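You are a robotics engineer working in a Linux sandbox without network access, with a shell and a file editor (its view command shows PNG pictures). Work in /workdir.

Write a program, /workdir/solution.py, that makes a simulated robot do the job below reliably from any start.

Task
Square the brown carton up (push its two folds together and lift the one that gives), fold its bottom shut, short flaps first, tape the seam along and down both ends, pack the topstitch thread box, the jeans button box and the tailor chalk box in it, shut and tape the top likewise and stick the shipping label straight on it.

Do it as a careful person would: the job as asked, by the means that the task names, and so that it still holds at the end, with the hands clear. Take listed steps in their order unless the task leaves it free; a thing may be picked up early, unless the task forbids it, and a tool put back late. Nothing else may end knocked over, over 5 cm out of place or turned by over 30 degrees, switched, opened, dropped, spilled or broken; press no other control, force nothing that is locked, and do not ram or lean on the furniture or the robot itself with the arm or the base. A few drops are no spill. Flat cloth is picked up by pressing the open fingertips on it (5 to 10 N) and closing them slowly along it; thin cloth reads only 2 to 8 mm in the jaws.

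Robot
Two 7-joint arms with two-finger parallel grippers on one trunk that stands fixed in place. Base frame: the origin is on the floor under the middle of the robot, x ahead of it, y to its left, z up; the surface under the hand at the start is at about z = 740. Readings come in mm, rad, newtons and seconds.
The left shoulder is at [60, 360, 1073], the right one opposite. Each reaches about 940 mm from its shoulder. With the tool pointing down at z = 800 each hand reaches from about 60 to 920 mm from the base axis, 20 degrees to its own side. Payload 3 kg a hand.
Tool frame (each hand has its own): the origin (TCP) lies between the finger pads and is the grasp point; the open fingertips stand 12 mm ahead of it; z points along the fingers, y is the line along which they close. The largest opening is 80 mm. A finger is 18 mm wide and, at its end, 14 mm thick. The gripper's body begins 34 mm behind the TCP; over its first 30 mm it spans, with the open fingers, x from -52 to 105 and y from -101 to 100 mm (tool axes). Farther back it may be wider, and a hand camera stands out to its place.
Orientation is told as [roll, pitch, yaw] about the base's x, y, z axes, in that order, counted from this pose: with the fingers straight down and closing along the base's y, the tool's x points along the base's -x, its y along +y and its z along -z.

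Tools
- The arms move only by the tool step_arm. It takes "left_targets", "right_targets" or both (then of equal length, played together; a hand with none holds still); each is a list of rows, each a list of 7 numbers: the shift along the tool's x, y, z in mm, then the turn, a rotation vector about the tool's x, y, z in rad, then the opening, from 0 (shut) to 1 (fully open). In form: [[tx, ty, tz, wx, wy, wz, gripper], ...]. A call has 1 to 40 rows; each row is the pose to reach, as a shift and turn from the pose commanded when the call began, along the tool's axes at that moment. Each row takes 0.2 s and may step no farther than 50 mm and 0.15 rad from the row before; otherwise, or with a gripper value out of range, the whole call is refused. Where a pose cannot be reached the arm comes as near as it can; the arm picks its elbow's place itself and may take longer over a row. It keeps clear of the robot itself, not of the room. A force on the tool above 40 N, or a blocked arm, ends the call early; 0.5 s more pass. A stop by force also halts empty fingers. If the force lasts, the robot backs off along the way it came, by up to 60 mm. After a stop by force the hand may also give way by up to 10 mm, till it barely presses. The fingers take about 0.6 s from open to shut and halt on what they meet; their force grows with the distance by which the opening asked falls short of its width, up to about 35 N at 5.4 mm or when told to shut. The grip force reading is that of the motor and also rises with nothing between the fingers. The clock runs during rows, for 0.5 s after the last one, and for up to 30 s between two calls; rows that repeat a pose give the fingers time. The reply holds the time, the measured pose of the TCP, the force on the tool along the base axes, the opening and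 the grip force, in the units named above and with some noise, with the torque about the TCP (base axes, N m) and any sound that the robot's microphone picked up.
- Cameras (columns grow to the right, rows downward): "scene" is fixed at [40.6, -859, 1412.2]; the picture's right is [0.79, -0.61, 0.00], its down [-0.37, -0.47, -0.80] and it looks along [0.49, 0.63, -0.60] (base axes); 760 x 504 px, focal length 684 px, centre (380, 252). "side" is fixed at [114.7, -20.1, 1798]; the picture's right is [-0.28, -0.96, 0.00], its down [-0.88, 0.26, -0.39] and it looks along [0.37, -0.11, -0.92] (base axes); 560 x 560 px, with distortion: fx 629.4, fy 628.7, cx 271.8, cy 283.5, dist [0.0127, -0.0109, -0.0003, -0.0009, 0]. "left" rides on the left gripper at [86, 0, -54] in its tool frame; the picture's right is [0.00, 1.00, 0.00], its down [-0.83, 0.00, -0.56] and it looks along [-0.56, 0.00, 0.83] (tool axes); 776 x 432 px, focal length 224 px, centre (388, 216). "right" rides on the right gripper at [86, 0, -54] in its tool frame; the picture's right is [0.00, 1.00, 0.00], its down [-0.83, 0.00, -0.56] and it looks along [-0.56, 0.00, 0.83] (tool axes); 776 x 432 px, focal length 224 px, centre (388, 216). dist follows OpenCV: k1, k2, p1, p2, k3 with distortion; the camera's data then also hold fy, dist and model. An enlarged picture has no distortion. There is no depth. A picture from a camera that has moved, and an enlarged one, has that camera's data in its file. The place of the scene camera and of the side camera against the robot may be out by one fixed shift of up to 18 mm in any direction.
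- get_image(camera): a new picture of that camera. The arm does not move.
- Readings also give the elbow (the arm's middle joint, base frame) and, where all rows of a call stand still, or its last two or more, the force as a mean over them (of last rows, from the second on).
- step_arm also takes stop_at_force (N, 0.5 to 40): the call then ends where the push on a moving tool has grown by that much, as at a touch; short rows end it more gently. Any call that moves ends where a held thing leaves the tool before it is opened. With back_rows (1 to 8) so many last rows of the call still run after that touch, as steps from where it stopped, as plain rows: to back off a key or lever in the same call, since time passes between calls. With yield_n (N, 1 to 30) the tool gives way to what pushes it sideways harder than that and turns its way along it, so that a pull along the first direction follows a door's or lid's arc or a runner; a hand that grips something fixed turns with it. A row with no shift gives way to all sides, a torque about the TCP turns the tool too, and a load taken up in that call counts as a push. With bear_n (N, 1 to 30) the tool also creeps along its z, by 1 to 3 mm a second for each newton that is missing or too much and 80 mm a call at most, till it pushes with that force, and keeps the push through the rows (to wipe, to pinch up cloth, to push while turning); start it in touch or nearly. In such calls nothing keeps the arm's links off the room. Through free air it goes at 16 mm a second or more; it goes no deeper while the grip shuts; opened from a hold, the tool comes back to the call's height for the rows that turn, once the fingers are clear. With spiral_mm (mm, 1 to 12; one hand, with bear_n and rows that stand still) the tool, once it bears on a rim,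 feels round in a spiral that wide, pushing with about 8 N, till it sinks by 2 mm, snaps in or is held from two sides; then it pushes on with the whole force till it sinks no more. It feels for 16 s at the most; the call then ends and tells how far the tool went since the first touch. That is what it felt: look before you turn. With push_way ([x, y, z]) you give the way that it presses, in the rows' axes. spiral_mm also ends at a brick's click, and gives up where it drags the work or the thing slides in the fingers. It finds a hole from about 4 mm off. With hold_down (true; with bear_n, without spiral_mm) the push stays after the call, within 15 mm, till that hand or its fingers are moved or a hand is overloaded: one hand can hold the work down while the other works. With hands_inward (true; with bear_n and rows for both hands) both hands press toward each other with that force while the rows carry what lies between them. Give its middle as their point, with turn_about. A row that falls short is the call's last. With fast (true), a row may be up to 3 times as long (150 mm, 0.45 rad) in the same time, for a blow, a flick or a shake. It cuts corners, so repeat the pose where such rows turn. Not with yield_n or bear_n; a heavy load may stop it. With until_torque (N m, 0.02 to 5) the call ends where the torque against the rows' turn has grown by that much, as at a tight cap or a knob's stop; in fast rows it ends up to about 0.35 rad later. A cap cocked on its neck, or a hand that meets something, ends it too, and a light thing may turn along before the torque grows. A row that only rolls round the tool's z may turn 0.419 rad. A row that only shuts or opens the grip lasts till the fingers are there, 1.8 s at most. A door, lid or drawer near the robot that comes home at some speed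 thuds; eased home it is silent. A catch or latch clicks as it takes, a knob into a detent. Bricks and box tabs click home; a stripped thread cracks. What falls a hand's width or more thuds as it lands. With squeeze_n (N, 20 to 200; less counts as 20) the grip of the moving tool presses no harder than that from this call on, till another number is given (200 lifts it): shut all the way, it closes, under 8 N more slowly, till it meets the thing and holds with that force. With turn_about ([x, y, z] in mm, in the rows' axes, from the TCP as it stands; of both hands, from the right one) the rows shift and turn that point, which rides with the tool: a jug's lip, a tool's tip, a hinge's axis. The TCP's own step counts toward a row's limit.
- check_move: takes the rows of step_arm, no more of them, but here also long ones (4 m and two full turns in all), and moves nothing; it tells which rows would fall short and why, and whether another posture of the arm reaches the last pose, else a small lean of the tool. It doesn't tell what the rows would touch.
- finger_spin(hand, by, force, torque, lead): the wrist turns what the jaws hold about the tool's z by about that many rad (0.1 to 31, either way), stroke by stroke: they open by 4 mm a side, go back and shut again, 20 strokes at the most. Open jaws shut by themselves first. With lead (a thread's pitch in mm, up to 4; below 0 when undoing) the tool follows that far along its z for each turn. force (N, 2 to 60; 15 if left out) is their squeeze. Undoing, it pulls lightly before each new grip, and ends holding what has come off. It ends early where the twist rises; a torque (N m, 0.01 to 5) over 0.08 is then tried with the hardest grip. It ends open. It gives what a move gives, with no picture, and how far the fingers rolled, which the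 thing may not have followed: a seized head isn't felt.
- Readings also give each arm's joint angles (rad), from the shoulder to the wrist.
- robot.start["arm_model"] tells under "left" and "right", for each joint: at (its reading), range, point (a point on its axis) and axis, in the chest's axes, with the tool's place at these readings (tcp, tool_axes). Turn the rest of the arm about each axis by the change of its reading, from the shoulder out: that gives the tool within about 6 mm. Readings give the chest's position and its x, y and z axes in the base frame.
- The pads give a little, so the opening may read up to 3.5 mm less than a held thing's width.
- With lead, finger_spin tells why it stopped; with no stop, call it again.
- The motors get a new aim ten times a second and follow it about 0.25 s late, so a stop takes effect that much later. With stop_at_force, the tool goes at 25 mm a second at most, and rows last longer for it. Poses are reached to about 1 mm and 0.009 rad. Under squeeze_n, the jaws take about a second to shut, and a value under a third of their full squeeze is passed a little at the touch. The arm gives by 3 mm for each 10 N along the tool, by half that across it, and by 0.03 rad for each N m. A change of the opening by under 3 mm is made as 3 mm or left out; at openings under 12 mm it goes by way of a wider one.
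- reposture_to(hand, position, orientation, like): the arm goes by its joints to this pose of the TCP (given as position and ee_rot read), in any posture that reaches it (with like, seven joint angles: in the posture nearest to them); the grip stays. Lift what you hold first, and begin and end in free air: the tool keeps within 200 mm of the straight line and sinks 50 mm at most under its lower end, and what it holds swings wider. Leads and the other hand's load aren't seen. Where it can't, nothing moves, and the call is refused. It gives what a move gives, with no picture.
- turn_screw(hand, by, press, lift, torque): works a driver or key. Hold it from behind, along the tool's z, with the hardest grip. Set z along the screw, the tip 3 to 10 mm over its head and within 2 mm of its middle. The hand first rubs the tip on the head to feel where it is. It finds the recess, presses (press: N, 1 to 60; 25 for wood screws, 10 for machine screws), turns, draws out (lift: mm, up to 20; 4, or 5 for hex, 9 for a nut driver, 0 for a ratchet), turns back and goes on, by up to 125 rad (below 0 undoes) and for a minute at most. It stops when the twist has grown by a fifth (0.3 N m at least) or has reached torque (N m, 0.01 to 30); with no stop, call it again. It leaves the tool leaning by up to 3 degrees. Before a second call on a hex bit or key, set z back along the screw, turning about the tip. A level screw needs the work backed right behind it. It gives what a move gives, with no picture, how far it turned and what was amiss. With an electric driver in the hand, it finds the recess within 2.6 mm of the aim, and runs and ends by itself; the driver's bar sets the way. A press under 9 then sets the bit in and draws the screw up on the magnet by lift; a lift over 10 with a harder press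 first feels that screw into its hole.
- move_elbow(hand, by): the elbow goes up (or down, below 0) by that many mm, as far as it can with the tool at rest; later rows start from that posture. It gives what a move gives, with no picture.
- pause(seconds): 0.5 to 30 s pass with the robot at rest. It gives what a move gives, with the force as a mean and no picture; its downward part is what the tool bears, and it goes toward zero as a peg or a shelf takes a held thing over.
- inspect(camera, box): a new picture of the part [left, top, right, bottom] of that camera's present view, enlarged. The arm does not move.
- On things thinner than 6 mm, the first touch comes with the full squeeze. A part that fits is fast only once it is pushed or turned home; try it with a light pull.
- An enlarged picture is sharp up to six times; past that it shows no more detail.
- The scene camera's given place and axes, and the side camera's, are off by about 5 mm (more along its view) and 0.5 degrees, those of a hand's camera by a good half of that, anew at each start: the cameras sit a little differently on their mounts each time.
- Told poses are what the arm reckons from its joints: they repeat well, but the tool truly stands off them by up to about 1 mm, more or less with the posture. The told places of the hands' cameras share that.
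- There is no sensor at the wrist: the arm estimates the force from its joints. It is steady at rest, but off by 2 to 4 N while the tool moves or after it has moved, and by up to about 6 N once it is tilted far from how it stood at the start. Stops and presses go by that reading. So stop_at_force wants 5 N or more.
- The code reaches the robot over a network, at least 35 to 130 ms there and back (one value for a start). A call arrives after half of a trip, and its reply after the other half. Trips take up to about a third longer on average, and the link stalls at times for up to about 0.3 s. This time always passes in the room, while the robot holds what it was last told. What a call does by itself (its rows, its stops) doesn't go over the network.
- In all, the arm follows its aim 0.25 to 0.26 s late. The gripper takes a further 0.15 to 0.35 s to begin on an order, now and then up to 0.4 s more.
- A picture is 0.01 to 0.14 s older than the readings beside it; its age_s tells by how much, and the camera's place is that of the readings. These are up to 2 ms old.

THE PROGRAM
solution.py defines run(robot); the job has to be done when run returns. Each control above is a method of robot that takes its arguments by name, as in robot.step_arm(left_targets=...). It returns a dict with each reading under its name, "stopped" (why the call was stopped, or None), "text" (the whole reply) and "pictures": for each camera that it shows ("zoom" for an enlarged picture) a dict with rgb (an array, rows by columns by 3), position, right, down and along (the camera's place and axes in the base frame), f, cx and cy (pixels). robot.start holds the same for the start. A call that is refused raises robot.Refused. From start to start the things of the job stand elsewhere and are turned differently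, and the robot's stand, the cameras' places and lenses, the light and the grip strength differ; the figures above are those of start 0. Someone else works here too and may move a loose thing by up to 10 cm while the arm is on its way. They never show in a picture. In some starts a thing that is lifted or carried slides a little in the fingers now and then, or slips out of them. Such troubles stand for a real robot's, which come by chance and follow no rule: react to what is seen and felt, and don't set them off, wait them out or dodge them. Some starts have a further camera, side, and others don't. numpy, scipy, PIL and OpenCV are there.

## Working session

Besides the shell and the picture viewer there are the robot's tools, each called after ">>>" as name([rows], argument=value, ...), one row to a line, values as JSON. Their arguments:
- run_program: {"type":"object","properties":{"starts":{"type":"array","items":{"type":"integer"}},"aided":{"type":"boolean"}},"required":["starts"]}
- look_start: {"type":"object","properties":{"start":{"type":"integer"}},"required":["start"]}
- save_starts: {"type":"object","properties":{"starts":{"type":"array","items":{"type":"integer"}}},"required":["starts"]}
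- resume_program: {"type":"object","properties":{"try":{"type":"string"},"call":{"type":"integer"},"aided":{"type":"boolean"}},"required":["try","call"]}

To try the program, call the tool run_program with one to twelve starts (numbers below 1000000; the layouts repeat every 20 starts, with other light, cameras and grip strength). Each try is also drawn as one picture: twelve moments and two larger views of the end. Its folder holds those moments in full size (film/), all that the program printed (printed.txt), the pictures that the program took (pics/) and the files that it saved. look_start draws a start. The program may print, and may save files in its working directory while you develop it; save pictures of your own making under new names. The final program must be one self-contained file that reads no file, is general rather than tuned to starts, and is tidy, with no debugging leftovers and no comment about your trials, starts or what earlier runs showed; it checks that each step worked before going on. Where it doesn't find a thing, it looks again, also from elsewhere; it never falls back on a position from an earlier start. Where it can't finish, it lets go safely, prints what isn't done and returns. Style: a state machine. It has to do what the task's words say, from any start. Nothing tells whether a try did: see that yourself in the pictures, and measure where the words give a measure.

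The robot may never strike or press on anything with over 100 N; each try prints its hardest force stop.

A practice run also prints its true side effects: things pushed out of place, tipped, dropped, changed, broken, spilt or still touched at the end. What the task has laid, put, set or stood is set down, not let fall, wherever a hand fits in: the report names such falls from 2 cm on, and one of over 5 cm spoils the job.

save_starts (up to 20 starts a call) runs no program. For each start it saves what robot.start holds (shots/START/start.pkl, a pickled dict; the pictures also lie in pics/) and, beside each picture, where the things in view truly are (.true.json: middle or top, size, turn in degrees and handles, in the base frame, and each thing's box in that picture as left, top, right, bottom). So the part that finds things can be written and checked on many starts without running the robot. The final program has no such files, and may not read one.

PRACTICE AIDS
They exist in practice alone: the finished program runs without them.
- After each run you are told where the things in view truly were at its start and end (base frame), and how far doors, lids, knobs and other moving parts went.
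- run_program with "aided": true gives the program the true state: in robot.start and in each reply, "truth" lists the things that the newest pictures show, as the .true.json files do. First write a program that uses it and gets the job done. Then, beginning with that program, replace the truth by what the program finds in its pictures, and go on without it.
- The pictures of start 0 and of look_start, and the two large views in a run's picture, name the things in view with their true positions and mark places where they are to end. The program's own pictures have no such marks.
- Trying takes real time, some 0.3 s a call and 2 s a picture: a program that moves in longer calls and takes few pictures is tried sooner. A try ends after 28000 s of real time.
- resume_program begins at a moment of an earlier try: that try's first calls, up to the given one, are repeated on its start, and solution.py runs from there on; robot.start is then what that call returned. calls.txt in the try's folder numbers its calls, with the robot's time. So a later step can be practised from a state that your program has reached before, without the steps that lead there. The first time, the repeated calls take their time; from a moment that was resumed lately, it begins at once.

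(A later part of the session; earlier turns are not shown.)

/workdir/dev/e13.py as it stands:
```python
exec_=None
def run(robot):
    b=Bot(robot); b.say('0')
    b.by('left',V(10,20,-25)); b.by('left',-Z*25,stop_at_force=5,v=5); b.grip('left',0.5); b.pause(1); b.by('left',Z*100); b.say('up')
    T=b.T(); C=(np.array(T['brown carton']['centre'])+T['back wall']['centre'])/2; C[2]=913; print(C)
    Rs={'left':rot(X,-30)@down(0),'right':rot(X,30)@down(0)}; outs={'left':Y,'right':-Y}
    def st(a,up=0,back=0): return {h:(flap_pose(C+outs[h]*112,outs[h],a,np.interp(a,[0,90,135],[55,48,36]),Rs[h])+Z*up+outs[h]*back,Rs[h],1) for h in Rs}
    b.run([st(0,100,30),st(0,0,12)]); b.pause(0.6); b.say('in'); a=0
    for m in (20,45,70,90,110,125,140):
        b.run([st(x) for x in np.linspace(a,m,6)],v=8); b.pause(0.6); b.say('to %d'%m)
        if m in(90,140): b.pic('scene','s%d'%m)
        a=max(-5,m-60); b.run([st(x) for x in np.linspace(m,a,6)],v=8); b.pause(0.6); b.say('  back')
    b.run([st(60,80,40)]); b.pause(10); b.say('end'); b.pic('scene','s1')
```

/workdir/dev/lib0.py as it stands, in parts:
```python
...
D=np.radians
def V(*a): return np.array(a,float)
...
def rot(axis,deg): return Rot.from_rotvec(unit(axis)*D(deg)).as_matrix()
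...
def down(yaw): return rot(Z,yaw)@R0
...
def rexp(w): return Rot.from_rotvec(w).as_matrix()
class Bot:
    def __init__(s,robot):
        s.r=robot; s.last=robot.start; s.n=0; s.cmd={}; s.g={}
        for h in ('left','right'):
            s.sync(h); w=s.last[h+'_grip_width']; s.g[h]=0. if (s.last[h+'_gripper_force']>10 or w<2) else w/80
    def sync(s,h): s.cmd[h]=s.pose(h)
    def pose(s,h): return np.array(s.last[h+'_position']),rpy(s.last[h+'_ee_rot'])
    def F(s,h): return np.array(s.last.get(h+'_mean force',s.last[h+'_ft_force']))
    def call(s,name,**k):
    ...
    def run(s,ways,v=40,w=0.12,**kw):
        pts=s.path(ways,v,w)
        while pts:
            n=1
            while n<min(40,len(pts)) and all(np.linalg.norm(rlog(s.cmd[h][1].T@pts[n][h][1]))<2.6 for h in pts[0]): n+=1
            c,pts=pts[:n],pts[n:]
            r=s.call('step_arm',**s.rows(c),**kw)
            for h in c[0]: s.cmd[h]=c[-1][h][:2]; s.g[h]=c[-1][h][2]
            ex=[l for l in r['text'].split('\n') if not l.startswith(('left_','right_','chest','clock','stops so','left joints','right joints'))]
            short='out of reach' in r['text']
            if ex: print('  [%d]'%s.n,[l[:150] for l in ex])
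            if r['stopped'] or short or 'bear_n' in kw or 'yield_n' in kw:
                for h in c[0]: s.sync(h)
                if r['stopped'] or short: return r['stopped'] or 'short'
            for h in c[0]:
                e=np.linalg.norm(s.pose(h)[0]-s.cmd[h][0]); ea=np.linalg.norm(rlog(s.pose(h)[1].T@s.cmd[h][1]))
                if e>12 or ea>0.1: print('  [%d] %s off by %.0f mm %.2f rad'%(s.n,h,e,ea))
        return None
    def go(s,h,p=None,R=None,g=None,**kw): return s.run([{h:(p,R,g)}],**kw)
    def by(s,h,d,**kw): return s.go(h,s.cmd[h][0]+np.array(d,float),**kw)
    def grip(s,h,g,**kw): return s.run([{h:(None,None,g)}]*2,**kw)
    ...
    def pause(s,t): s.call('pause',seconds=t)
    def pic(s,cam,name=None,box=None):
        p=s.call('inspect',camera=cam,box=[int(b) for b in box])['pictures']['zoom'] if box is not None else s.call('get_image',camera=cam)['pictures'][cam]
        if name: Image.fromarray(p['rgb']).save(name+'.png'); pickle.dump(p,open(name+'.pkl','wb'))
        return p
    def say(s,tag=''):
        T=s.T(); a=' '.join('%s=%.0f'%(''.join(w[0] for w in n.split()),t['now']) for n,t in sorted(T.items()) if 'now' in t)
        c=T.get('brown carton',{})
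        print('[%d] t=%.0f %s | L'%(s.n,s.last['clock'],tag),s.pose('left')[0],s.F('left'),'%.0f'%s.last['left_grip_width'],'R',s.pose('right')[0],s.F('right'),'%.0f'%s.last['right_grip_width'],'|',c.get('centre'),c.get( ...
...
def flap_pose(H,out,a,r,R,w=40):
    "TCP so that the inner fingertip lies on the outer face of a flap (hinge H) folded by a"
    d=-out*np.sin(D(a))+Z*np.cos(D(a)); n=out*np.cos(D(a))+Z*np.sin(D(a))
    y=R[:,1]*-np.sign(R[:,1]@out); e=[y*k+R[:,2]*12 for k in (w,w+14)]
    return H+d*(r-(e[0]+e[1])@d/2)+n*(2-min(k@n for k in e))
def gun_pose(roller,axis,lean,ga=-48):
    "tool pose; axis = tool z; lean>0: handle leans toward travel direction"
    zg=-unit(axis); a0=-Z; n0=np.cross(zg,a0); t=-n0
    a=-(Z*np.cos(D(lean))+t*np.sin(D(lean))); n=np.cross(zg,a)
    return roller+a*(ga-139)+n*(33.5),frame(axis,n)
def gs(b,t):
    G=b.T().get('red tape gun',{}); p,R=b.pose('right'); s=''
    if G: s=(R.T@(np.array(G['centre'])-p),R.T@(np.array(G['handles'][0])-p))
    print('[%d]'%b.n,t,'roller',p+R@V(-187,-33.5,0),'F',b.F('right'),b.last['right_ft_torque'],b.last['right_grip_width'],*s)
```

```bash
cd /workdir; cut -c1-250 runs/020*/printed.txt | sed 's/btf=[-0-9]* //; s/ftf=[-0-9]* //; s/ltf=[-0-9]* //; s/rtf=[-0-9]* //' | head -14; dev/mont s90 s140 s1
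```

```text
[0] t=99 0 | L [ 547.1 -188.3 1018.9] [-0.8  1.1 -1.7] 3 R [ 449.4 -650.2 1060. ] [ 1.3  0.6 -0.5] 80 | [398.0, -216.0, 891.0] -90.0 87 bbf=-2 bw=91 fbf=0 lbf=0 lw=89 rbf=-0 rw=89
  [2] ["stopped in row 4 (left hand): the force on the tool changed by as much as was asked; the commanded pose now lies on the row's line, as far along as th"]
[5] t=106 up | L [ 556.7 -168.1 1086. ] [-1.1  1.5 -2.9] 40 R [ 449.4 -650.1 1060.1] [ 0.8 -0.2 -0.5] 80 | [404.0, -194.0, 866.0] -90.0 90 bbf=-0 bw=92 fbf=0 lbf=0 lw=88 rbf=-0 rw=88
[ 481.  -195.5  913. ]
[7] t=111 in | L [481.  -16.7 954.6] [ 0.9  2.2 -1.4] 80 R [ 480.9 -374.6  955.1] [ 0.4  2.4 -2. ] 80 | [404.0, -194.0, 866.0] -90.0 90 bbf=-0 bw=92 fbf=0 lbf=0 lw=88 rbf=-0 rw=88
[9] t=114 to 20 | L [481.  -48.1 952.2] [-1.5  7.2  0.2] 79 R [ 480.7 -343.1  953.1] [ 0.5 -4.4 -1.9] 79 | [404.0, -194.0, 867.0] -90.0 90 bbf=-0 bw=92 fbf=0 lbf=19 lw=88 rbf=19 rw=88
[11] t=118   back | L [481.2 -24.  954.3] [-0.6  0.5  1.5] 80 R [ 481.2 -367.5  954.1] [-0.6  2.1 -1.4] 80 | [404.0, -194.0, 866.0] -90.0 90 bbf=-0 bw=91 fbf=0 lbf=6 lw=89 rbf=6 rw=89
[13] t=122 to 45 | L [481.6 -69.8 940.1] [-0.6  5.9  1.4] 80 R [ 481.5 -321.5  940.3] [-0.8 -4.3  1. ] 80 | [405.0, -194.0, 866.0] -90.0 90 bbf=-0 bw=91 fbf=0 lbf=44 lw=89 rbf=43 rw=89
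[15] t=126   back | L [481.2 -24.3 953.9] [-1.   2.6  0.8] 80 R [ 481.1 -367.3  954.4] [ 0.6  1.7 -2.2] 80 | [404.0, -194.0, 866.0] -90.0 90 bbf=-0 bw=91 fbf=0 lbf=21 lw=89 rbf=20 rw=89
[17] t=130 to 70 | L [481.1 -82.8 922. ] [1.6 0.3 5.2] 80 R [ 481.1 -308.3  921.7] [-0.6  0.9  4.3] 80 | [404.0, -194.0, 866.0] -90.0 90 bbf=-0 bw=91 fbf=0 lbf=67 lw=89 rbf=68 rw=89
[19] t=134   back | L [481.4 -40.  954.8] [-0.2  0.3 -0.6] 80 R [ 480.7 -352.1  954.8] [ 1.5  1.1 -1.6] 80 | [404.0, -194.0, 866.0] -90.0 90 bbf=-0 bw=91 fbf=0 lbf=34 lw=89 rbf=34 rw=89
[21] t=138 to 90 | L [480.8 -85.9 907.2] [-2.8  2.2  3.3] 80 R [ 480.6 -305.5  906.6] [2.7 1.7 4.2] 80 | [404.0, -194.0, 866.0] -90.0 90 bbf=-0 bw=91 fbf=0 lbf=87 lw=89 rbf=88 rw=89
[24] t=143   back | L [480.7 -58.7 948.3] [-0.2  1.3 -2.6] 80 R [ 480.6 -332.3  948.3] [-1.3  2.8 -2.4] 80 | [404.0, -194.0, 866.0] -90.0 90 bbf=-0 bw=91 fbf=0 lbf=47 lw=89 rbf=47 rw=89
[26] t=147 to 110 | L [480.9 -81.1 894. ] [ 0.3 -1.9  3. ] 80 R [ 480.6 -310.1  893.2] [0.3 4.6 2.4] 80 | [404.0, -194.0, 866.0] -90.0 90 bbf=-0 bw=91 fbf=0 lbf=107 lw=89 rbf=108 rw=89
/workdir/runs/020_start7 3
```

View /workdir/v/a.png

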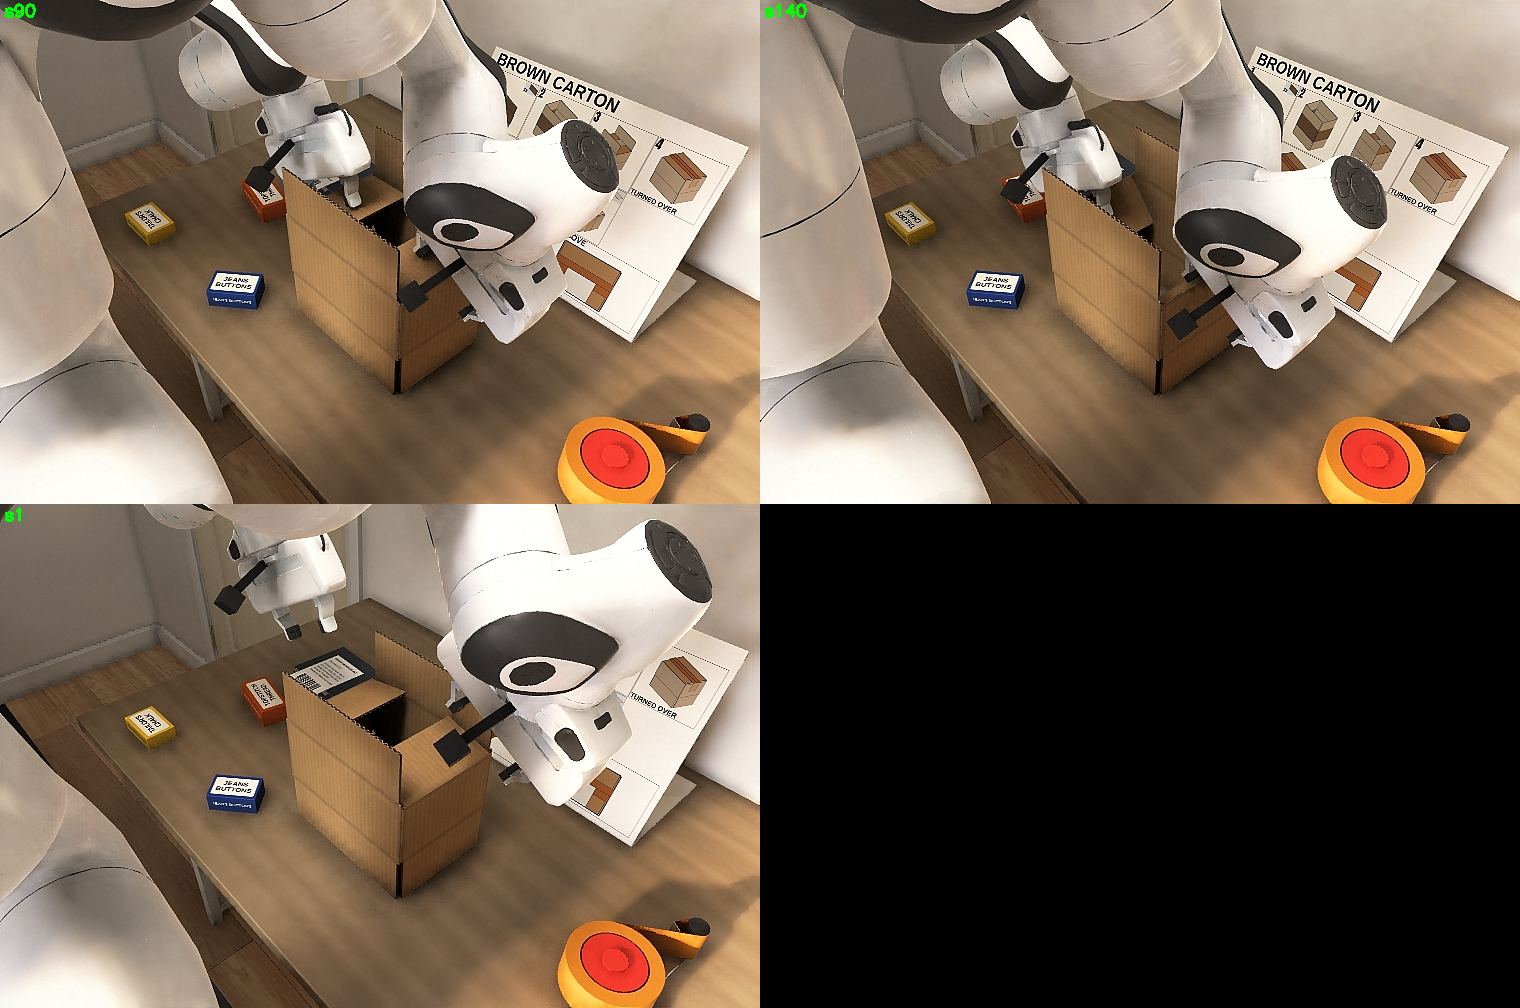

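```bash
cd /workdir
tail -3 runs/020_start7/calls.txt
```

```text
96 169.9 s step_arm
97 180.5 s pause
98 180.6 s get_image
```

```bash
cd /workdir; cat >> dev/lib0.py <<'E'
def long_pose(H,out,a,r,R):
    d=-out*np.sin(D(a))+Z*np.cos(D(a)); n=out*np.cos(D(a))+Z*np.sin(D(a))
    e=[R[:,0]*k+R[:,2]*12 for k in (-9,9)]
    return H+d*(r-(e[0]+e[1])@d/2)+n*(2-min(k@n for k in e))
E
sed -i "s/if 'now' in t)$/if 'now' in t and (abs(t['now'])>2.5) and n not in('back wall','right wall'))/" dev/lib0.py
cat > dev/e14.py <<'E'
def run(robot):
    b=Bot(robot); C=V(481,-196,0)
    b.run([{'right':(V(450,-650,1060),down(0),1),'left':(C+X*77+Z*1080,down(90),0.4)}]); b.by('left',-Z*95); b.grip('left',0); b.by('left',Z*15,v=8)
    C2=V(480,-260,0)
    b.run([{'left':(C+(C2-C)*a+rot(Z,110*a)@X*77+Z*1000,down(90+110*a))} for a in np.linspace(0,1,6)],w=0.08)
    b.by('left',-Z*20,stop_at_force=5,v=5); b.grip('left',0.4); b.by('left',Z*100); b.say('turned'); print(b.last['left_joint angles'])
    T=b.T(); e1=rot(Z,T['brown carton']['yaw'])@X; e2=np.cross(Z,e1); C=(np.array(T['brown carton']['centre'])+T['back wall']['centre'])/2; C[2]=917; print(C)
    outs={'left':e2,'right':-e2}; Rs={'left':rot(e1,-32)@down(-70),'right':rot(e1,32)@down(110)}
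    def st(a,up=0,back=0): return {h:(long_pose(C+outs[h]*77,outs[h],a,np.interp(a,[0,90],[55,48]),Rs[h])+Z*up+outs[h]*back,Rs[h],1) for h in Rs}
    b.run([{'left':(st(0,100,40)['left'][0],down(65))}]); b.run([st(0,100,40),st(0,0,12)]); b.pause(0.6); b.say('in'); a=0; print(b.last['left_joint angles'],b.last['right_joint angles'])
    for m in (15,30,60,90,97):
        s=b.run([st(x) for x in np.linspace(a,m,5)],v=6); b.pause(0.6); b.say('to %d'%m); a=m
        if s: break
    b.pic('scene','s0')
    b.run([st(x) for x in np.linspace(a,30,5)]+[st(30,80,40)],v=15); b.say('back')
    c=V(469,-571,769); a=rot(Z,10)@X; n=np.cross(Z,a); g=c-48*a-15.5*n
    Rl=rot(e2,-20)@down(20); pl=C-e1*70-Rl[:,2]*12+Z*5
    b.run([{'right':(g+Z*250,down(10),0.55),'left':(pl+Z*100,Rl,0.8)}]); b.go('left',pl+Z*40); b.go('left',pl+Z*6,v=6);b.go('left',pl+Z*3,g=0.6); b.pause(0.6); b.say('press')
    for i in range(3): b.by('left',-Z*2); b.pause(0.6); b.say('press')
    b.pic('scene','s1')
    b.go('right',g); b.grip('right',0); b.by('right',Z*250,v=25)
    p,R=gun_pose(C+e1*135+Z*(-50),e2,-10); b.go('right',p-e2*200+Z*60,R,v=25,w=0.08); b.go('right',p,v=20); gs(b,'ready'); b.say(''); b.pic('scene','s2'); print(b.last['right_joint angles'])
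E
dev/mk e14.py
```

```text
(no output)
```

>>> resume_program(try="020_start7", call=97, aided=true)

```text
start 7: the program ran to its end; ended at 239 s after 33 calls; force stops 1, the hardest at 42 N; side effects: kit carton back bottom is still touched; kit gun is still touched; picture: runs/021_start7/film.png
truly, at the start (base frame, mm): brown carton middle [485.0, -200.0, 742.0], turned -90.0 degrees; topstitch thread box middle [515.0, 164.0, 757.0], turned 78.0 degrees; brown carton inside top [440.0, -200.0, 818.0], turned -90.0 degrees; jeans button box middle [348.0, -5.0, 755.0], turned -48.0 degrees; tailor chalk box middle [327.0, 236.0, 752.0], turned 91.0 degrees; shipping label middle [595.0, 80.0, 815.0], turned -90.0 degrees; label feeder middle [621.0, 80.0, 777.0], turned -90.0 degrees; brown carton back top flap middle [574.0, -350.0, 751.0], turned to 0.0 degrees (shut 90.0, open 0.0); brown carton front top flap middle [574.0, -200.0, 742.0], turned to 0.0 degrees (shut 90.0, open 0.0); brown carton left top flap middle [570.0, -165.0, 748.0], turned to 0.0 degrees (shut 90.0, open 0.0); brown carton back wall middle [485.0, -350.0, 751.0], turned to 178.0 degrees (shut 90.0, open 0.0); carton leaflet middle [814.0, -250.0, 873.0], turned -90.0 degrees; brown carton right top flap middle [570.0, -385.0, 744.0], turned to -0.0 degrees (shut 90.0, open 0.0); brown carton left wall middle [485.0, -165.0, 748.0], turned to 2.0 degrees (shut 90.0, open 0.0); brown carton right wall middle [485.0, -385.0, 744.0], turned to 2.0 degrees (shut 90.0, open 0.0); brown carton back bottom flap middle [396.0, -350.0, 751.0], turned to 0.0 degrees (shut 90.0, open 0.0)
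truly, at the end (base frame, mm): brown carton middle [383.0, -213.0, 868.0], turned -70.0 degrees; topstitch thread box middle [515.0, 164.0, 757.0], turned 78.0 degrees; brown carton inside top [456.0, -187.0, 912.0], turned -70.0 degrees; jeans button box middle [348.0, -5.0, 755.0], turned -48.0 degrees; tailor chalk box middle [327.0, 236.0, 752.0], turned 91.0 degrees; shipping label middle [595.0, 88.0, 815.0], turned -93.0 degrees; brown carton left bottom flap middle [430.0, -120.0, 922.0], turned to 77.7 degrees (shut 90.0, open 0.0); brown carton back bottom flap middle [530.0, -167.0, 956.0], turned to 0.5 degrees (shut 90.0, open 0.0); red tape gun middle [522.0, -358.0, 1018.0], turned 56.0 degrees; brown carton left wall middle [419.0, -84.0, 867.0], turned to 87.5 degrees (shut 90.0, open 0.0); brown carton back wall middle [530.0, -167.0, 867.0], turned to 92.5 degrees (shut 90.0, open 0.0); brown carton front bottom flap middle [383.0, -212.0, 956.0], turned to 0.0 degrees (shut 90.0, open 0.0); brown carton right bottom flap middle [483.0, -259.0, 923.0], turned to 77.4 degrees (shut 90.0, open 0.0); brown carton back top flap middle [529.0, -167.0, 778.0], turned to 0.4 degrees (shut 90.0, open 0.0); brown carton right wall middle [494.0, -295.0, 868.0], turned to 87.5 degrees (shut 90.0, open 0.0); brown carton front top flap middle [383.0, -213.0, 779.0], turned to 0.7 degrees (shut 90.0, open 0.0)
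truly, parts that move: brown carton back top flap turns from 90 (shut) to 0 (open) degrees: 0 at the start, 0 to 0.9 on the way, 0.4 at the end; brown carton front top flap turns from 90 (shut) to 0 (open) degrees: 0 at the start, 0 to 1 on the way, 0.7 at the end; brown carton left top flap turns from 90 (shut) to 0 (open) degrees: 0 at the start, 0 to 0 on the way, 0 at the end; brown carton back wall turns from 90 (shut) to 0 (open) degrees: 178 at the start, 90.9 to 178 on the way, 92.5 at the end; brown carton right top flap turns from 90 (shut) to 0 (open) degrees: -0 at the start, -0 to -0 on the way, -0 at the end; brown carton left wall turns from 90 (shut) to 0 (open) degrees: 2 at the start, 2 to 89.1 on the way, 87.5 at the end; brown carton right wall turns from 90 (shut) to 0 (open) degrees: 2 at the start, 2 to 89.1 on the way, 87.5 at the end; brown carton back bottom flap turns from 90 (shut) to 0 (open) degrees: 0 at the start, -2.7 to 0.7 on the way, 0.5 at the end
.5  917. ]
  [10] ['left hand out of reach, approached as far as the arm can: row 11 (row 11: the arm is stretched; short by 2.0 mm and 0.052 rad)']
[11] t=201 in | L [ 603.4 -181.  1081.9] [-2.   1.9  0.7] 80 R [ 397.5 -411.5 1073.6] [-0.8 -0.3  0.4] 80 | [404.0, -208.0, 866.0] -82.0 90 lbf=78 lw=88 rbf=77
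[-2.196, -1.257, 1.602, 0.431, 1.761, 1.946, 0.534] [-0.038, -0.878, -0.101, 2.911, -0.197, 0.778, -1.028]
  [12] ['left hand out of reach, approached as far as the arm can: row 19 (row 19: joint 5 at its end (1 is at the shoulder); short by 3.0 mm and 0.035 rad)']
[13] t=206 to 15 | L [ 583.1 -182.6 1033.6] [-0.6  1.1 -0.1] 80 R [ 395.2 -309.2 1026.5] [ 0.1 -0.7  0.7] 80 | [404.0, -208.0, 866.0] -82.0 90 lbf=78 lw=88 rbf=77
  [15] ['left hand out of reach, approached as far as the arm can: row 5 (row 5: joint 5 at its end (1 is at the shoulder); short by 7.0 mm and 0.07 rad)']
[15] t=209 back | L [ 564.8 -184.4 1006.3] [ 0.9  0.6 -0.4] 80 R [ 404.1 -246.6  997.5] [ 0.1 -0.3  0.4] 80 | [404.0, -208.0, 866.0] -82.0 90 lbf=78 lw=88 rbf=77
  [18] left off by 14 mm 0.04 rad
  [19] left off by 16 mm 0.05 rad
[20] t=218 press | L [ 471.3 -125.3  952.4] [ 0.8  0.8 32.9] 48 R [ 424.3 -594.4 1020.7] [ 0.7  1.1 -0.9] 44 | [382.0, -212.0, 867.0] -71.0 90 lbf=78 lw=87 rbf=77
  [21] left off by 18 mm 0.06 rad
[22] t=220 press | L [ 471.  -125.1  952. ] [ 0.8 -1.1 34.9] 48 R [ 424.3 -594.4 1020.7] [ 0.7  1.1 -0.9] 44 | [382.0, -212.0, 867.0] -71.0 90 lbf=78 lw=88 rbf=77
  [23] left off by 19 mm 0.06 rad
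[24] t=222 press | L [ 471.5 -125.1  951.4] [-0.9 -0.8 38. ] 48 R [ 424.3 -594.4 1020.7] [ 0.7  1.1 -0.9] 44 | [382.0, -212.0, 867.0] -71.0 90 lbf=78 lw=88 rbf=77
  [25] ['stopped in row 1 (left hand): the force on the tool passed its limit at 42 N (the readings are from after the stop); the commanded pose is now the mea']
[26] t=224 press | L [ 472.2 -125.5  954.1] [-0.7 -0.9  7. ] 48 R [ 424.6 -594.4 1020.4] [ 0.5  1.1 -0.6] 44 | [382.0, -212.0, 868.0] -71.0 90 lbf=78 lw=88 rbf=77
  [31] ['right hand out of reach, approached as far as the arm can: row 17 (row 17: joint 4 at its end (1 is at the shoulder); short by 8.0 mm and 0.105 rad)']
[32] ready roller [ 631.5 -258.7 1014.5] F [-0.2 -0.9 -3.7] [-0.07, 0.11, -0.22] 22.0 [-48.3  17.7   1.4] [45.2 -0.2  1.6]
[32] t=239  | L [ 472.4 -126.1  954. ] [-1.4  1.8  8. ] 48 R [ 507.5 -399.3 1045. ] [-0.2 -0.9 -3.7] 22 | [383.0, -213.0, 868.0] -70.0 90 lbf=78 lw=88 rbf=77
[0.337, -0.412, -0.276, 2.688, -1.339, 0.77, -0.045]
```

```bash
cd /workdir; cut -c1-250 runs/021*/printed.txt | head -12; dev/mont s0 s1 s2
```

```text
  [5] ['left hand out of reach, approached as far as the arm can: row 4 (row 4: joint 7 at its end (1 is at the shoulder); short by 4.0 mm and 0.087 rad)']
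  [6] ["stopped in row 4 (left hand): the force on the tool changed by as much as was asked; the commanded pose now lies on the row's line, as far along as th"]
  [8] ['left hand out of reach, approached as far as the arm can: row 1 (row 1: joint 7 at its end (1 is at the shoulder); short by 10.0 mm and 0.0 rad)']
[8] t=193 turned | L [ 556.  -189.4 1008. ] [ 0.6  1.5 -0.9] 32 R [ 449.7 -649.7 1060.5] [ 0.4  1.1 -0.2] 80 | [404.0, -208.0, 866.0] -82.0 90 lbf=78 lw=88 rbf=77
[-1.616, -1.478, 1.339, 1.154, 1.581, 1.819, 2.073]
[ 480.  -199.5  917. ]
  [10] ['left hand out of reach, approached as far as the arm can: row 11 (row 11: the arm is stretched; short by 2.0 mm and 0.052 rad)']
[11] t=201 in | L [ 603.4 -181.  1081.9] [-2.   1.9  0.7] 80 R [ 397.5 -411.5 1073.6] [-0.8 -0.3  0.4] 80 | [404.0, -208.0, 866.0] -82.0 90 lbf=78 lw=88 rbf=77
[-2.196, -1.257, 1.602, 0.431, 1.761, 1.946, 0.534] [-0.038, -0.878, -0.101, 2.911, -0.197, 0.778, -1.028]
  [12] ['left hand out of reach, approached as far as the arm can: row 19 (row 19: joint 5 at its end (1 is at the shoulder); short by 3.0 mm and 0.035 rad)']
[13] t=206 to 15 | L [ 583.1 -182.6 1033.6] [-0.6  1.1 -0.1] 80 R [ 395.2 -309.2 1026.5] [ 0.1 -0.7  0.7] 80 | [404.0, -208.0, 866.0] -82.0 90 lbf=78 lw=88 rbf=77
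  [15] ['left hand out of reach, approached as far as the arm can: row 5 (row 5: joint 5 at its end (1 is at the shoulder); short by 7.0 mm and 0.07 rad)']
/workdir/runs/021_start7 3
```

View /workdir/v/a.png

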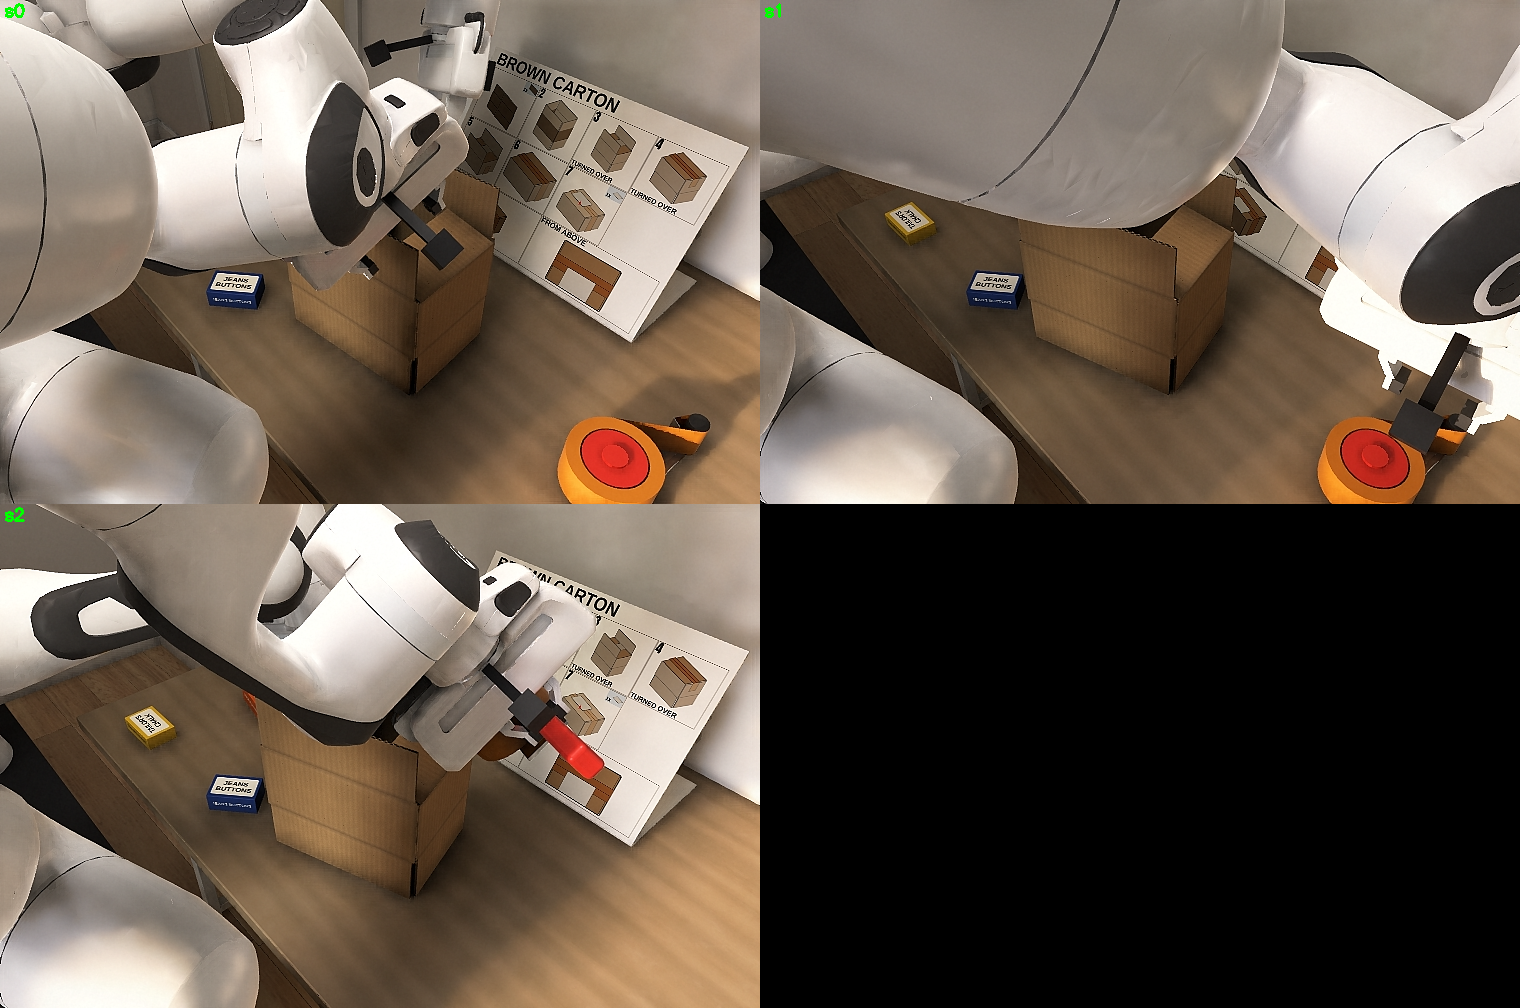

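```bash
cd /workdir
python3 - <<'E'
s=open('dev/e14.py').read()
s=s.replace("down(90),0.4","down(-90),0.4").replace("down(90+110*a)","down(-90+110*a)").replace("b.run([{'left':(st(0,100,40)['left'][0],down(65))}]); ","")
open('dev/e14.py','w').write(s)
s=open('dev/lib0.py').read()
s=s.replace("""            if r['stopped'] or short or 'bear_n'""","""            if (short or (r['stopped'] and not ({'stop_at_force','bear_n'}&set(kw)))) and getattr(s,'strict',True): s.say('ABORT'); print(s.last['left_joint angles'],s.last['right_joint angles']); s.pic('scene','abort'); raise Abort()
            if r['stopped'] or short or 'bear_n'""").replace("class Bot:","class Abort(Exception): pass\nclass Bot:")
open('dev/lib0.py','w').write(s)
E
cat > dev/mk <<'E'
#!/bin/bash
# mk exp.py [lib] -> solution.py
cd /workdir; (cat dev/${2:-lib0.py} dev/$1; printf '\n_run=run\ndef run(robot):\n    try: _run(robot)\n    except Abort: print("aborted")\n') > solution.py; python3 -m py_compile solution.py
E
dev/mk e14.py
```

```text
(no output)
```

>>> resume_program(try="020_start7", call=97, aided=true)

```text
start 7: the program ran to its end; ended at 209 s after 14 calls; force stops 1, the hardest at 43 N; side effects: kit carton back bottom is still touched; kit carton front bottom is still touched; picture: runs/022_start7/film.png
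truly, at the start (base frame, mm): brown carton middle [485.0, -200.0, 742.0], turned -90.0 degrees; topstitch thread box middle [515.0, 164.0, 757.0], turned 78.0 degrees; brown carton inside top [440.0, -200.0, 818.0], turned -90.0 degrees; jeans button box middle [348.0, -5.0, 755.0], turned -48.0 degrees; tailor chalk box middle [327.0, 236.0, 752.0], turned 91.0 degrees; shipping label middle [595.0, 80.0, 815.0], turned -90.0 degrees; label feeder middle [621.0, 80.0, 777.0], turned -90.0 degrees; brown carton back top flap middle [574.0, -350.0, 751.0], turned to 0.0 degrees (shut 90.0, open 0.0); brown carton front top flap middle [574.0, -200.0, 742.0], turned to 0.0 degrees (shut 90.0, open 0.0); brown carton left top flap middle [570.0, -165.0, 748.0], turned to 0.0 degrees (shut 90.0, open 0.0); brown carton back wall middle [485.0, -350.0, 751.0], turned to 178.0 degrees (shut 90.0, open 0.0); carton leaflet middle [814.0, -250.0, 873.0], turned -90.0 degrees; brown carton right top flap middle [570.0, -385.0, 744.0], turned to -0.0 degrees (shut 90.0, open 0.0); brown carton left wall middle [485.0, -165.0, 748.0], turned to 2.0 degrees (shut 90.0, open 0.0); brown carton right wall middle [485.0, -385.0, 744.0], turned to 2.0 degrees (shut 90.0, open 0.0); brown carton back bottom flap middle [396.0, -350.0, 751.0], turned to 0.0 degrees (shut 90.0, open 0.0)
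truly, at the end (base frame, mm): brown carton middle [503.0, -336.0, 866.0], turned 20.0 degrees; topstitch thread box middle [515.0, 164.0, 757.0], turned 78.0 degrees; brown carton inside top [477.0, -264.0, 911.0], turned 20.0 degrees; jeans button box middle [348.0, -5.0, 755.0], turned -48.0 degrees; tailor chalk box middle [327.0, 236.0, 752.0], turned 91.0 degrees; shipping label middle [595.0, 88.0, 815.0], turned -93.0 degrees; brown carton back bottom flap middle [454.0, -200.0, 954.0], turned to 13.0 degrees (shut 90.0, open 0.0); brown carton front bottom flap middle [500.0, -329.0, 954.0], turned to 12.8 degrees (shut 90.0, open 0.0); brown carton back wall middle [451.0, -192.0, 866.0], turned to 90.1 degrees (shut 90.0, open 0.0); brown carton right bottom flap middle [547.0, -239.0, 921.0], turned to 77.7 degrees (shut 90.0, open 0.0); brown carton left bottom flap middle [407.0, -290.0, 921.0], turned to 77.9 degrees (shut 90.0, open 0.0); brown carton right wall middle [582.0, -226.0, 866.0], turned to 89.9 degrees (shut 90.0, open 0.0); brown carton left wall middle [372.0, -302.0, 866.0], turned to 89.9 degrees (shut 90.0, open 0.0); brown carton back top flap middle [451.0, -191.0, 778.0], turned to -0.8 degrees (shut 90.0, open 0.0); brown carton front top flap middle [503.0, -335.0, 778.0], turned to 2.6 degrees (shut 90.0, open 0.0); brown carton right top flap middle [582.0, -226.0, 782.0], turned to -0.0 degrees (shut 90.0, open 0.0)
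truly, parts that move: brown carton back top flap turns from 90 (shut) to 0 (open) degrees: 0 at the start, -1.1 to 0.8 on the way, -0.8 at the end; brown carton front top flap turns from 90 (shut) to 0 (open) degrees: 0 at the start, 0 to 2.8 on the way, 2.6 at the end; brown carton left top flap turns from 90 (shut) to 0 (open) degrees: 0 at the start, 0 to 0 on the way, 0 at the end; brown carton back wall turns from 90 (shut) to 0 (open) degrees: 178 at the start, 90.1 to 178 on the way, 90.1 at the end; brown carton right top flap turns from 90 (shut) to 0 (open) degrees: -0 at the start, -0 to -0 on the way, -0 at the end; brown carton left wall turns from 90 (shut) to 0 (open) degrees: 2 at the start, 2 to 89.9 on the way, 89.9 at the end; brown carton right wall turns from 90 (shut) to 0 (open) degrees: 2 at the start, 2 to 89.9 on the way, 89.9 at the end; brown carton back bottom flap turns from 90 (shut) to 0 (open) degrees: 0 at the start, -2.1 to 13 on the way, 13 at the end
  [6] ["stopped in row 4 (left hand): the force on the tool changed by as much as was asked; the commanded pose now lies on the row's line, as far along as th"]
[8] t=198 turned | L [ 453.9 -187.5 1084.8] [-0.2  1.4 -0.6] 32 R [ 449.7 -649.7 1060.1] [ 0.3  0.1 -0.5] 80 | [501.0, -334.0, 866.0] 20.0 90 lbf=78 lw=87 rbf=78
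[-1.342, -0.723, 1.943, 1.468, 0.674, 1.408, 0.925]
[ 478.  -260.5  917. ]
[10] t=204 in | L [ 441.8 -161.8  981.8] [-2.4  0.7  0.3] 80 R [ 514.4 -359.3  983.5] [ 1.   0.7 -1.2] 80 | [501.0, -334.0, 866.0] 20.0 90 lbf=78 lw=87 rbf=78
[-1.318, -0.405, 2.25, 2.1, 1.143, 0.435, -1.138] [0.098, -0.003, -0.272, 2.311, 0.522, 1.183, -2.381]
[12] t=207 to 15 | L [ 451.2 -186.4  981.4] [-2.4  6.5  1.6] 80 R [ 506.2 -335.2  983. ] [ 3.  -4.9 -0.3] 80 | [502.0, -334.0, 866.0] 20.0 90 bbf=13 fbf=13 lbf=78 lw=90 rbf=78
  [13] ['stopped in row 5 (left hand): the force on the tool passed its limit at 43 N (the readings are from after the stop); the commanded pose is now the mea']
[13] t=209 ABORT | L [ 456.1 -188.   980.4] [-2.6  6.2  0.8] 80 R [ 507.1 -336.7  986. ] [ 2.3 -4.7  0. ] 80 | [503.0, -337.0, 866.0] 20.0 90 bbf=13 fbf=13 ftf=3 lbf=78 lw=90 rbf=78
[-1.384, -0.49, 2.288, 1.988, 1.136, 0.494, -1.1] [0.122, -0.047, -0.243, 2.356, 0.525, 1.141, -2.342]
aborted
```

```bash
cd /workdir; cut -c1-250 runs/022*/printed.txt | head -12; dev/mont s0 s1 s2 abort
```

```text
  [6] ["stopped in row 4 (left hand): the force on the tool changed by as much as was asked; the commanded pose now lies on the row's line, as far along as th"]
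[8] t=198 turned | L [ 453.9 -187.5 1084.8] [-0.2  1.4 -0.6] 32 R [ 449.7 -649.7 1060.1] [ 0.3  0.1 -0.5] 80 | [501.0, -334.0, 866.0] 20.0 90 lbf=78 lw=87 rbf=78
[-1.342, -0.723, 1.943, 1.468, 0.674, 1.408, 0.925]
[ 478.  -260.5  917. ]
[10] t=204 in | L [ 441.8 -161.8  981.8] [-2.4  0.7  0.3] 80 R [ 514.4 -359.3  983.5] [ 1.   0.7 -1.2] 80 | [501.0, -334.0, 866.0] 20.0 90 lbf=78 lw=87 rbf=78
[-1.318, -0.405, 2.25, 2.1, 1.143, 0.435, -1.138] [0.098, -0.003, -0.272, 2.311, 0.522, 1.183, -2.381]
[12] t=207 to 15 | L [ 451.2 -186.4  981.4] [-2.4  6.5  1.6] 80 R [ 506.2 -335.2  983. ] [ 3.  -4.9 -0.3] 80 | [502.0, -334.0, 866.0] 20.0 90 bbf=13 fbf=13 lbf=78 lw=90 rbf=78
  [13] ['stopped in row 5 (left hand): the force on the tool passed its limit at 43 N (the readings are from after the stop); the commanded pose is now the mea']
[13] t=209 ABORT | L [ 456.1 -188.   980.4] [-2.6  6.2  0.8] 80 R [ 507.1 -336.7  986. ] [ 2.3 -4.7  0. ] 80 | [503.0, -337.0, 866.0] 20.0 90 bbf=13 fbf=13 ftf=3 lbf=78 lw=90 rbf=78
[-1.384, -0.49, 2.288, 1.988, 1.136, 0.494, -1.1] [0.122, -0.047, -0.243, 2.356, 0.525, 1.141, -2.342]
aborted
/workdir/runs/022_start7 1
```

View /workdir/v/a.png

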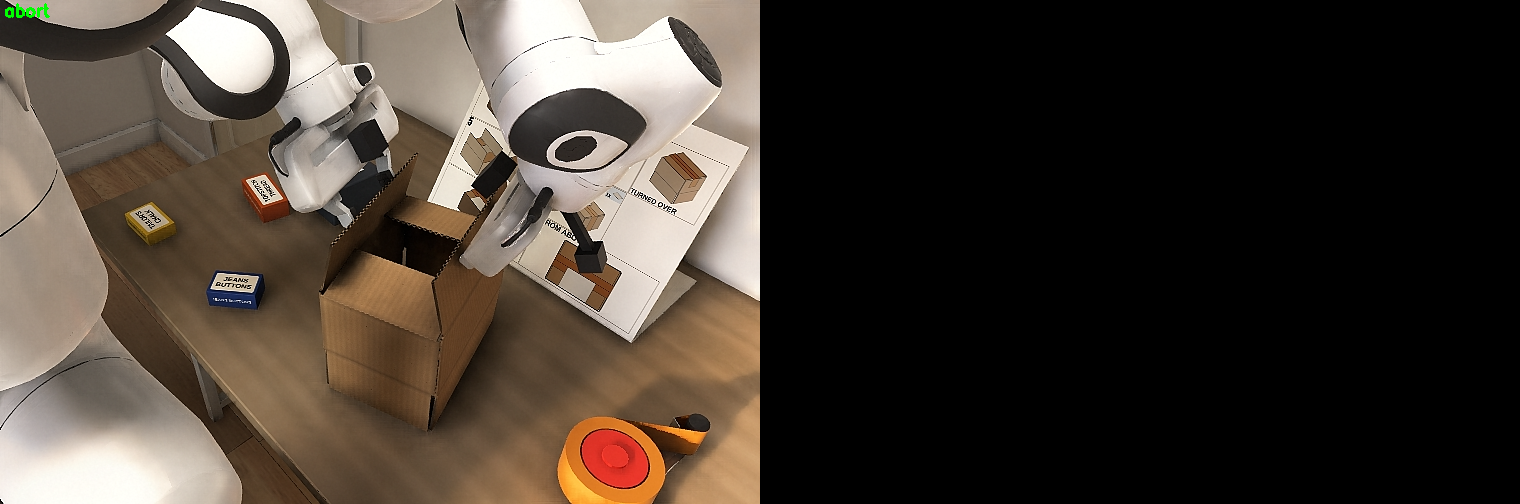

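```bash
cd /workdir
cat > dev/e15.py <<'E'
def run(robot):
    b=Bot(robot); C=V(481,-195.5,913); outs={'left':Y,'right':-Y}
    def st(a,up=0,back=0):
        t=np.interp(a,[110,160],[30,8]); Rs={'left':rot(X,-t)@down(0),'right':rot(X,t)@down(0)}
        return {h:(flap_pose(C+outs[h]*112,outs[h],a,np.interp(a,[0,90,135],[55,48,36]),Rs[h])+Z*up+outs[h]*back,Rs[h],1) for h in Rs}
    b.run([st(60)]); a=60
    for m in (150,158,165,172):
        b.run([st(x) for x in np.linspace(a,m,8)],v=8); b.pause(0.6); b.say('to %d'%m)
        a=75; b.run([st(x) for x in np.linspace(m,a,8)],v=12); b.pause(0.6); b.say('  back')
    b.run([st(60,80,40)]); b.say('end')
E
dev/mk e15.py
```

```text
(no output)
```

>>> resume_program(try="020_start7", call=97, aided=true)

```text
start 7: the program ran to its end; ended at 214 s after 18 calls; force stops 0; side effects: none; picture: runs/023_start7/film.png
truly, at the start (base frame, mm): brown carton middle [485.0, -200.0, 742.0], turned -90.0 degrees; topstitch thread box middle [515.0, 164.0, 757.0], turned 78.0 degrees; brown carton inside top [440.0, -200.0, 818.0], turned -90.0 degrees; jeans button box middle [348.0, -5.0, 755.0], turned -48.0 degrees; tailor chalk box middle [327.0, 236.0, 752.0], turned 91.0 degrees; shipping label middle [595.0, 80.0, 815.0], turned -90.0 degrees; label feeder middle [621.0, 80.0, 777.0], turned -90.0 degrees; brown carton back top flap middle [574.0, -350.0, 751.0], turned to 0.0 degrees (shut 90.0, open 0.0); brown carton front top flap middle [574.0, -200.0, 742.0], turned to 0.0 degrees (shut 90.0, open 0.0); brown carton left top flap middle [570.0, -165.0, 748.0], turned to 0.0 degrees (shut 90.0, open 0.0); brown carton back wall middle [485.0, -350.0, 751.0], turned to 178.0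 degrees (shut 90.0, open 0.0); carton leaflet middle [814.0, -250.0, 873.0], turned -90.0 degrees; brown carton right top flap middle [570.0, -385.0, 744.0], turned to -0.0 degrees (shut 90.0, open 0.0); brown carton left wall middle [485.0, -165.0, 748.0], turned to 2.0 degrees (shut 90.0, open 0.0); brown carton right wall middle [485.0, -385.0, 744.0], turned to 2.0 degrees (shut 90.0, open 0.0); brown carton back bottom flap middle [396.0, -350.0, 751.0], turned to 0.0 degrees (shut 90.0, open 0.0)
truly, at the end (base frame, mm): brown carton middle [404.0, -196.0, 866.0], turned -89.0 degrees; topstitch thread box middle [515.0, 164.0, 757.0], turned 78.0 degrees; brown carton inside top [481.0, -194.0, 911.0], turned -89.0 degrees; jeans button box middle [348.0, -5.0, 755.0], turned -48.0 degrees; tailor chalk box middle [327.0, 236.0, 752.0], turned 91.0 degrees; shipping label middle [595.0, 88.0, 815.0], turned -93.0 degrees; brown carton right bottom flap middle [483.0, -270.0, 907.0], turned to 99.7 degrees (shut 90.0, open 0.0); brown carton left bottom flap middle [478.0, -121.0, 906.0], turned to 100.9 degrees (shut 90.0, open 0.0); brown carton right wall middle [483.0, -308.0, 866.0], turned to 88.7 degrees (shut 90.0, open 0.0); brown carton left wall middle [478.0, -84.0, 866.0], turned to 88.7 degrees (shut 90.0, open 0.0); brown carton front bottom flap middle [404.0, -196.0, 955.0], turned to 0.0 degrees (shut 90.0, open 0.0); brown carton back bottom flap middle [557.0, -196.0, 955.0], turned to -0.0 degrees (shut 90.0, open 0.0); brown carton back wall middle [557.0, -196.0, 866.0], turned to 91.3 degrees (shut 90.0, open 0.0); brown carton left top flap middle [478.0, -84.0, 782.0], turned to 0.0 degrees (shut 90.0, open 0.0); brown carton right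 top flap middle [483.0, -308.0, 782.0], turned to -0.0 degrees (shut 90.0, open 0.0); brown carton front top flap middle [404.0, -196.0, 778.0], turned to 0.7 degrees (shut 90.0, open 0.0)
truly, parts that move: brown carton back top flap turns from 90 (shut) to 0 (open) degrees: 0 at the start, 0 to 1.2 on the way, 1.1 at the end; brown carton front top flap turns from 90 (shut) to 0 (open) degrees: 0 at the start, 0 to 0.8 on the way, 0.7 at the end; brown carton left top flap turns from 90 (shut) to 0 (open) degrees: 0 at the start, 0 to 0 on the way, 0 at the end; brown carton back wall turns from 90 (shut) to 0 (open) degrees: 178 at the start, 91 to 178 on the way, 91.3 at the end; brown carton right top flap turns from 90 (shut) to 0 (open) degrees: -0 at the start, -0 to -0 on the way, -0 at the end; brown carton left wall turns from 90 (shut) to 0 (open) degrees: 2 at the start, 2 to 89 on the way, 88.7 at the end; brown carton right wall turns from 90 (shut) to 0 (open) degrees: 2 at the start, 2 to 89 on the way, 88.7 at the end; brown carton back bottom flap turns from 90 (shut) to 0 (open) degrees: 0 at the start, 0 to 0 on the way, -0 at the end
[3] t=186 to 150 | L [481.5 -61.2 888.7] [ 0.7 -2.8  4.5] 80 R [ 481.9 -329.6  889. ] [-0.4  4.7  1.7] 80 | [404.0, -196.0, 866.0] -89.0 90 lbf=149 lw=89 rbf=146
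[5] t=190   back | L [481.2 -83.5 915.7] [-1.6  2.3 -1. ] 80 R [ 481.3 -307.3  916.8] [-0.4  1.3 -3.3] 80 | [405.0, -196.0, 866.0] -89.0 90 lbf=85 lw=89 rbf=84
[7] t=194 to 158 | L [481.9 -57.6 889. ] [-2.1 -1.4  4.2] 80 R [ 482.1 -332.7  889.4] [0.7 4.2 1.7] 80 | [405.0, -196.0, 866.0] -89.0 90 lbf=156 lw=89 rbf=154
[9] t=197   back | L [481.9 -83.2 915.8] [-0.5  2.2 -1.4] 80 R [ 481.4 -307.5  915.9] [ 0.6  0.7 -2.6] 80 | [404.0, -196.0, 866.0] -89.0 90 lbf=90 lw=89 rbf=89
[11] t=201 to 165 | L [481.7 -53.9 886.7] [-0.5 -1.1  2.1] 80 R [ 481.7 -337.   887.7] [1.2 4.2 2.2] 80 | [405.0, -196.0, 866.0] -89.0 90 lbf=164 lw=89 rbf=162
[13] t=205   back | L [481.  -83.5 915.4] [ 0.8  1.  -0.2] 80 R [ 481.2 -307.1  916.1] [-0.8  1.7 -1.7] 80 | [404.0, -196.0, 866.0] -89.0 90 lbf=96 lw=89 rbf=94
[15] t=209 to 172 | L [482.  -49.4 884.5] [-1.4 -1.5  2.5] 80 R [ 482.2 -341.   885. ] [0.7 3.1 2.5] 80 | [405.0, -196.0, 866.0] -89.0 90 lbf=172 lw=89 rbf=170
[17] t=213   back | L [481.5 -83.4 915.9] [ 0.5  2.2 -1.4] 80 R [ 480.9 -307.   916.3] [ 0.7  1.1 -0.4] 80 | [404.0, -196.0, 866.0] -89.0 90 lbf=101 lw=89 rbf=100
[18] t=214 end | L [ 481.7  -39.8 1006.4] [-1.4  1.7 -0.1] 80 R [ 480.5 -351.8 1006.4] [ 0.9  0.8 -2.2] 80 | [404.0, -196.0, 866.0] -89.0 90 lbf=101 lw=89 rbf=100
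```

```bash
cd /workdir
dev/mk e14.py
```

```text
(no output)
```

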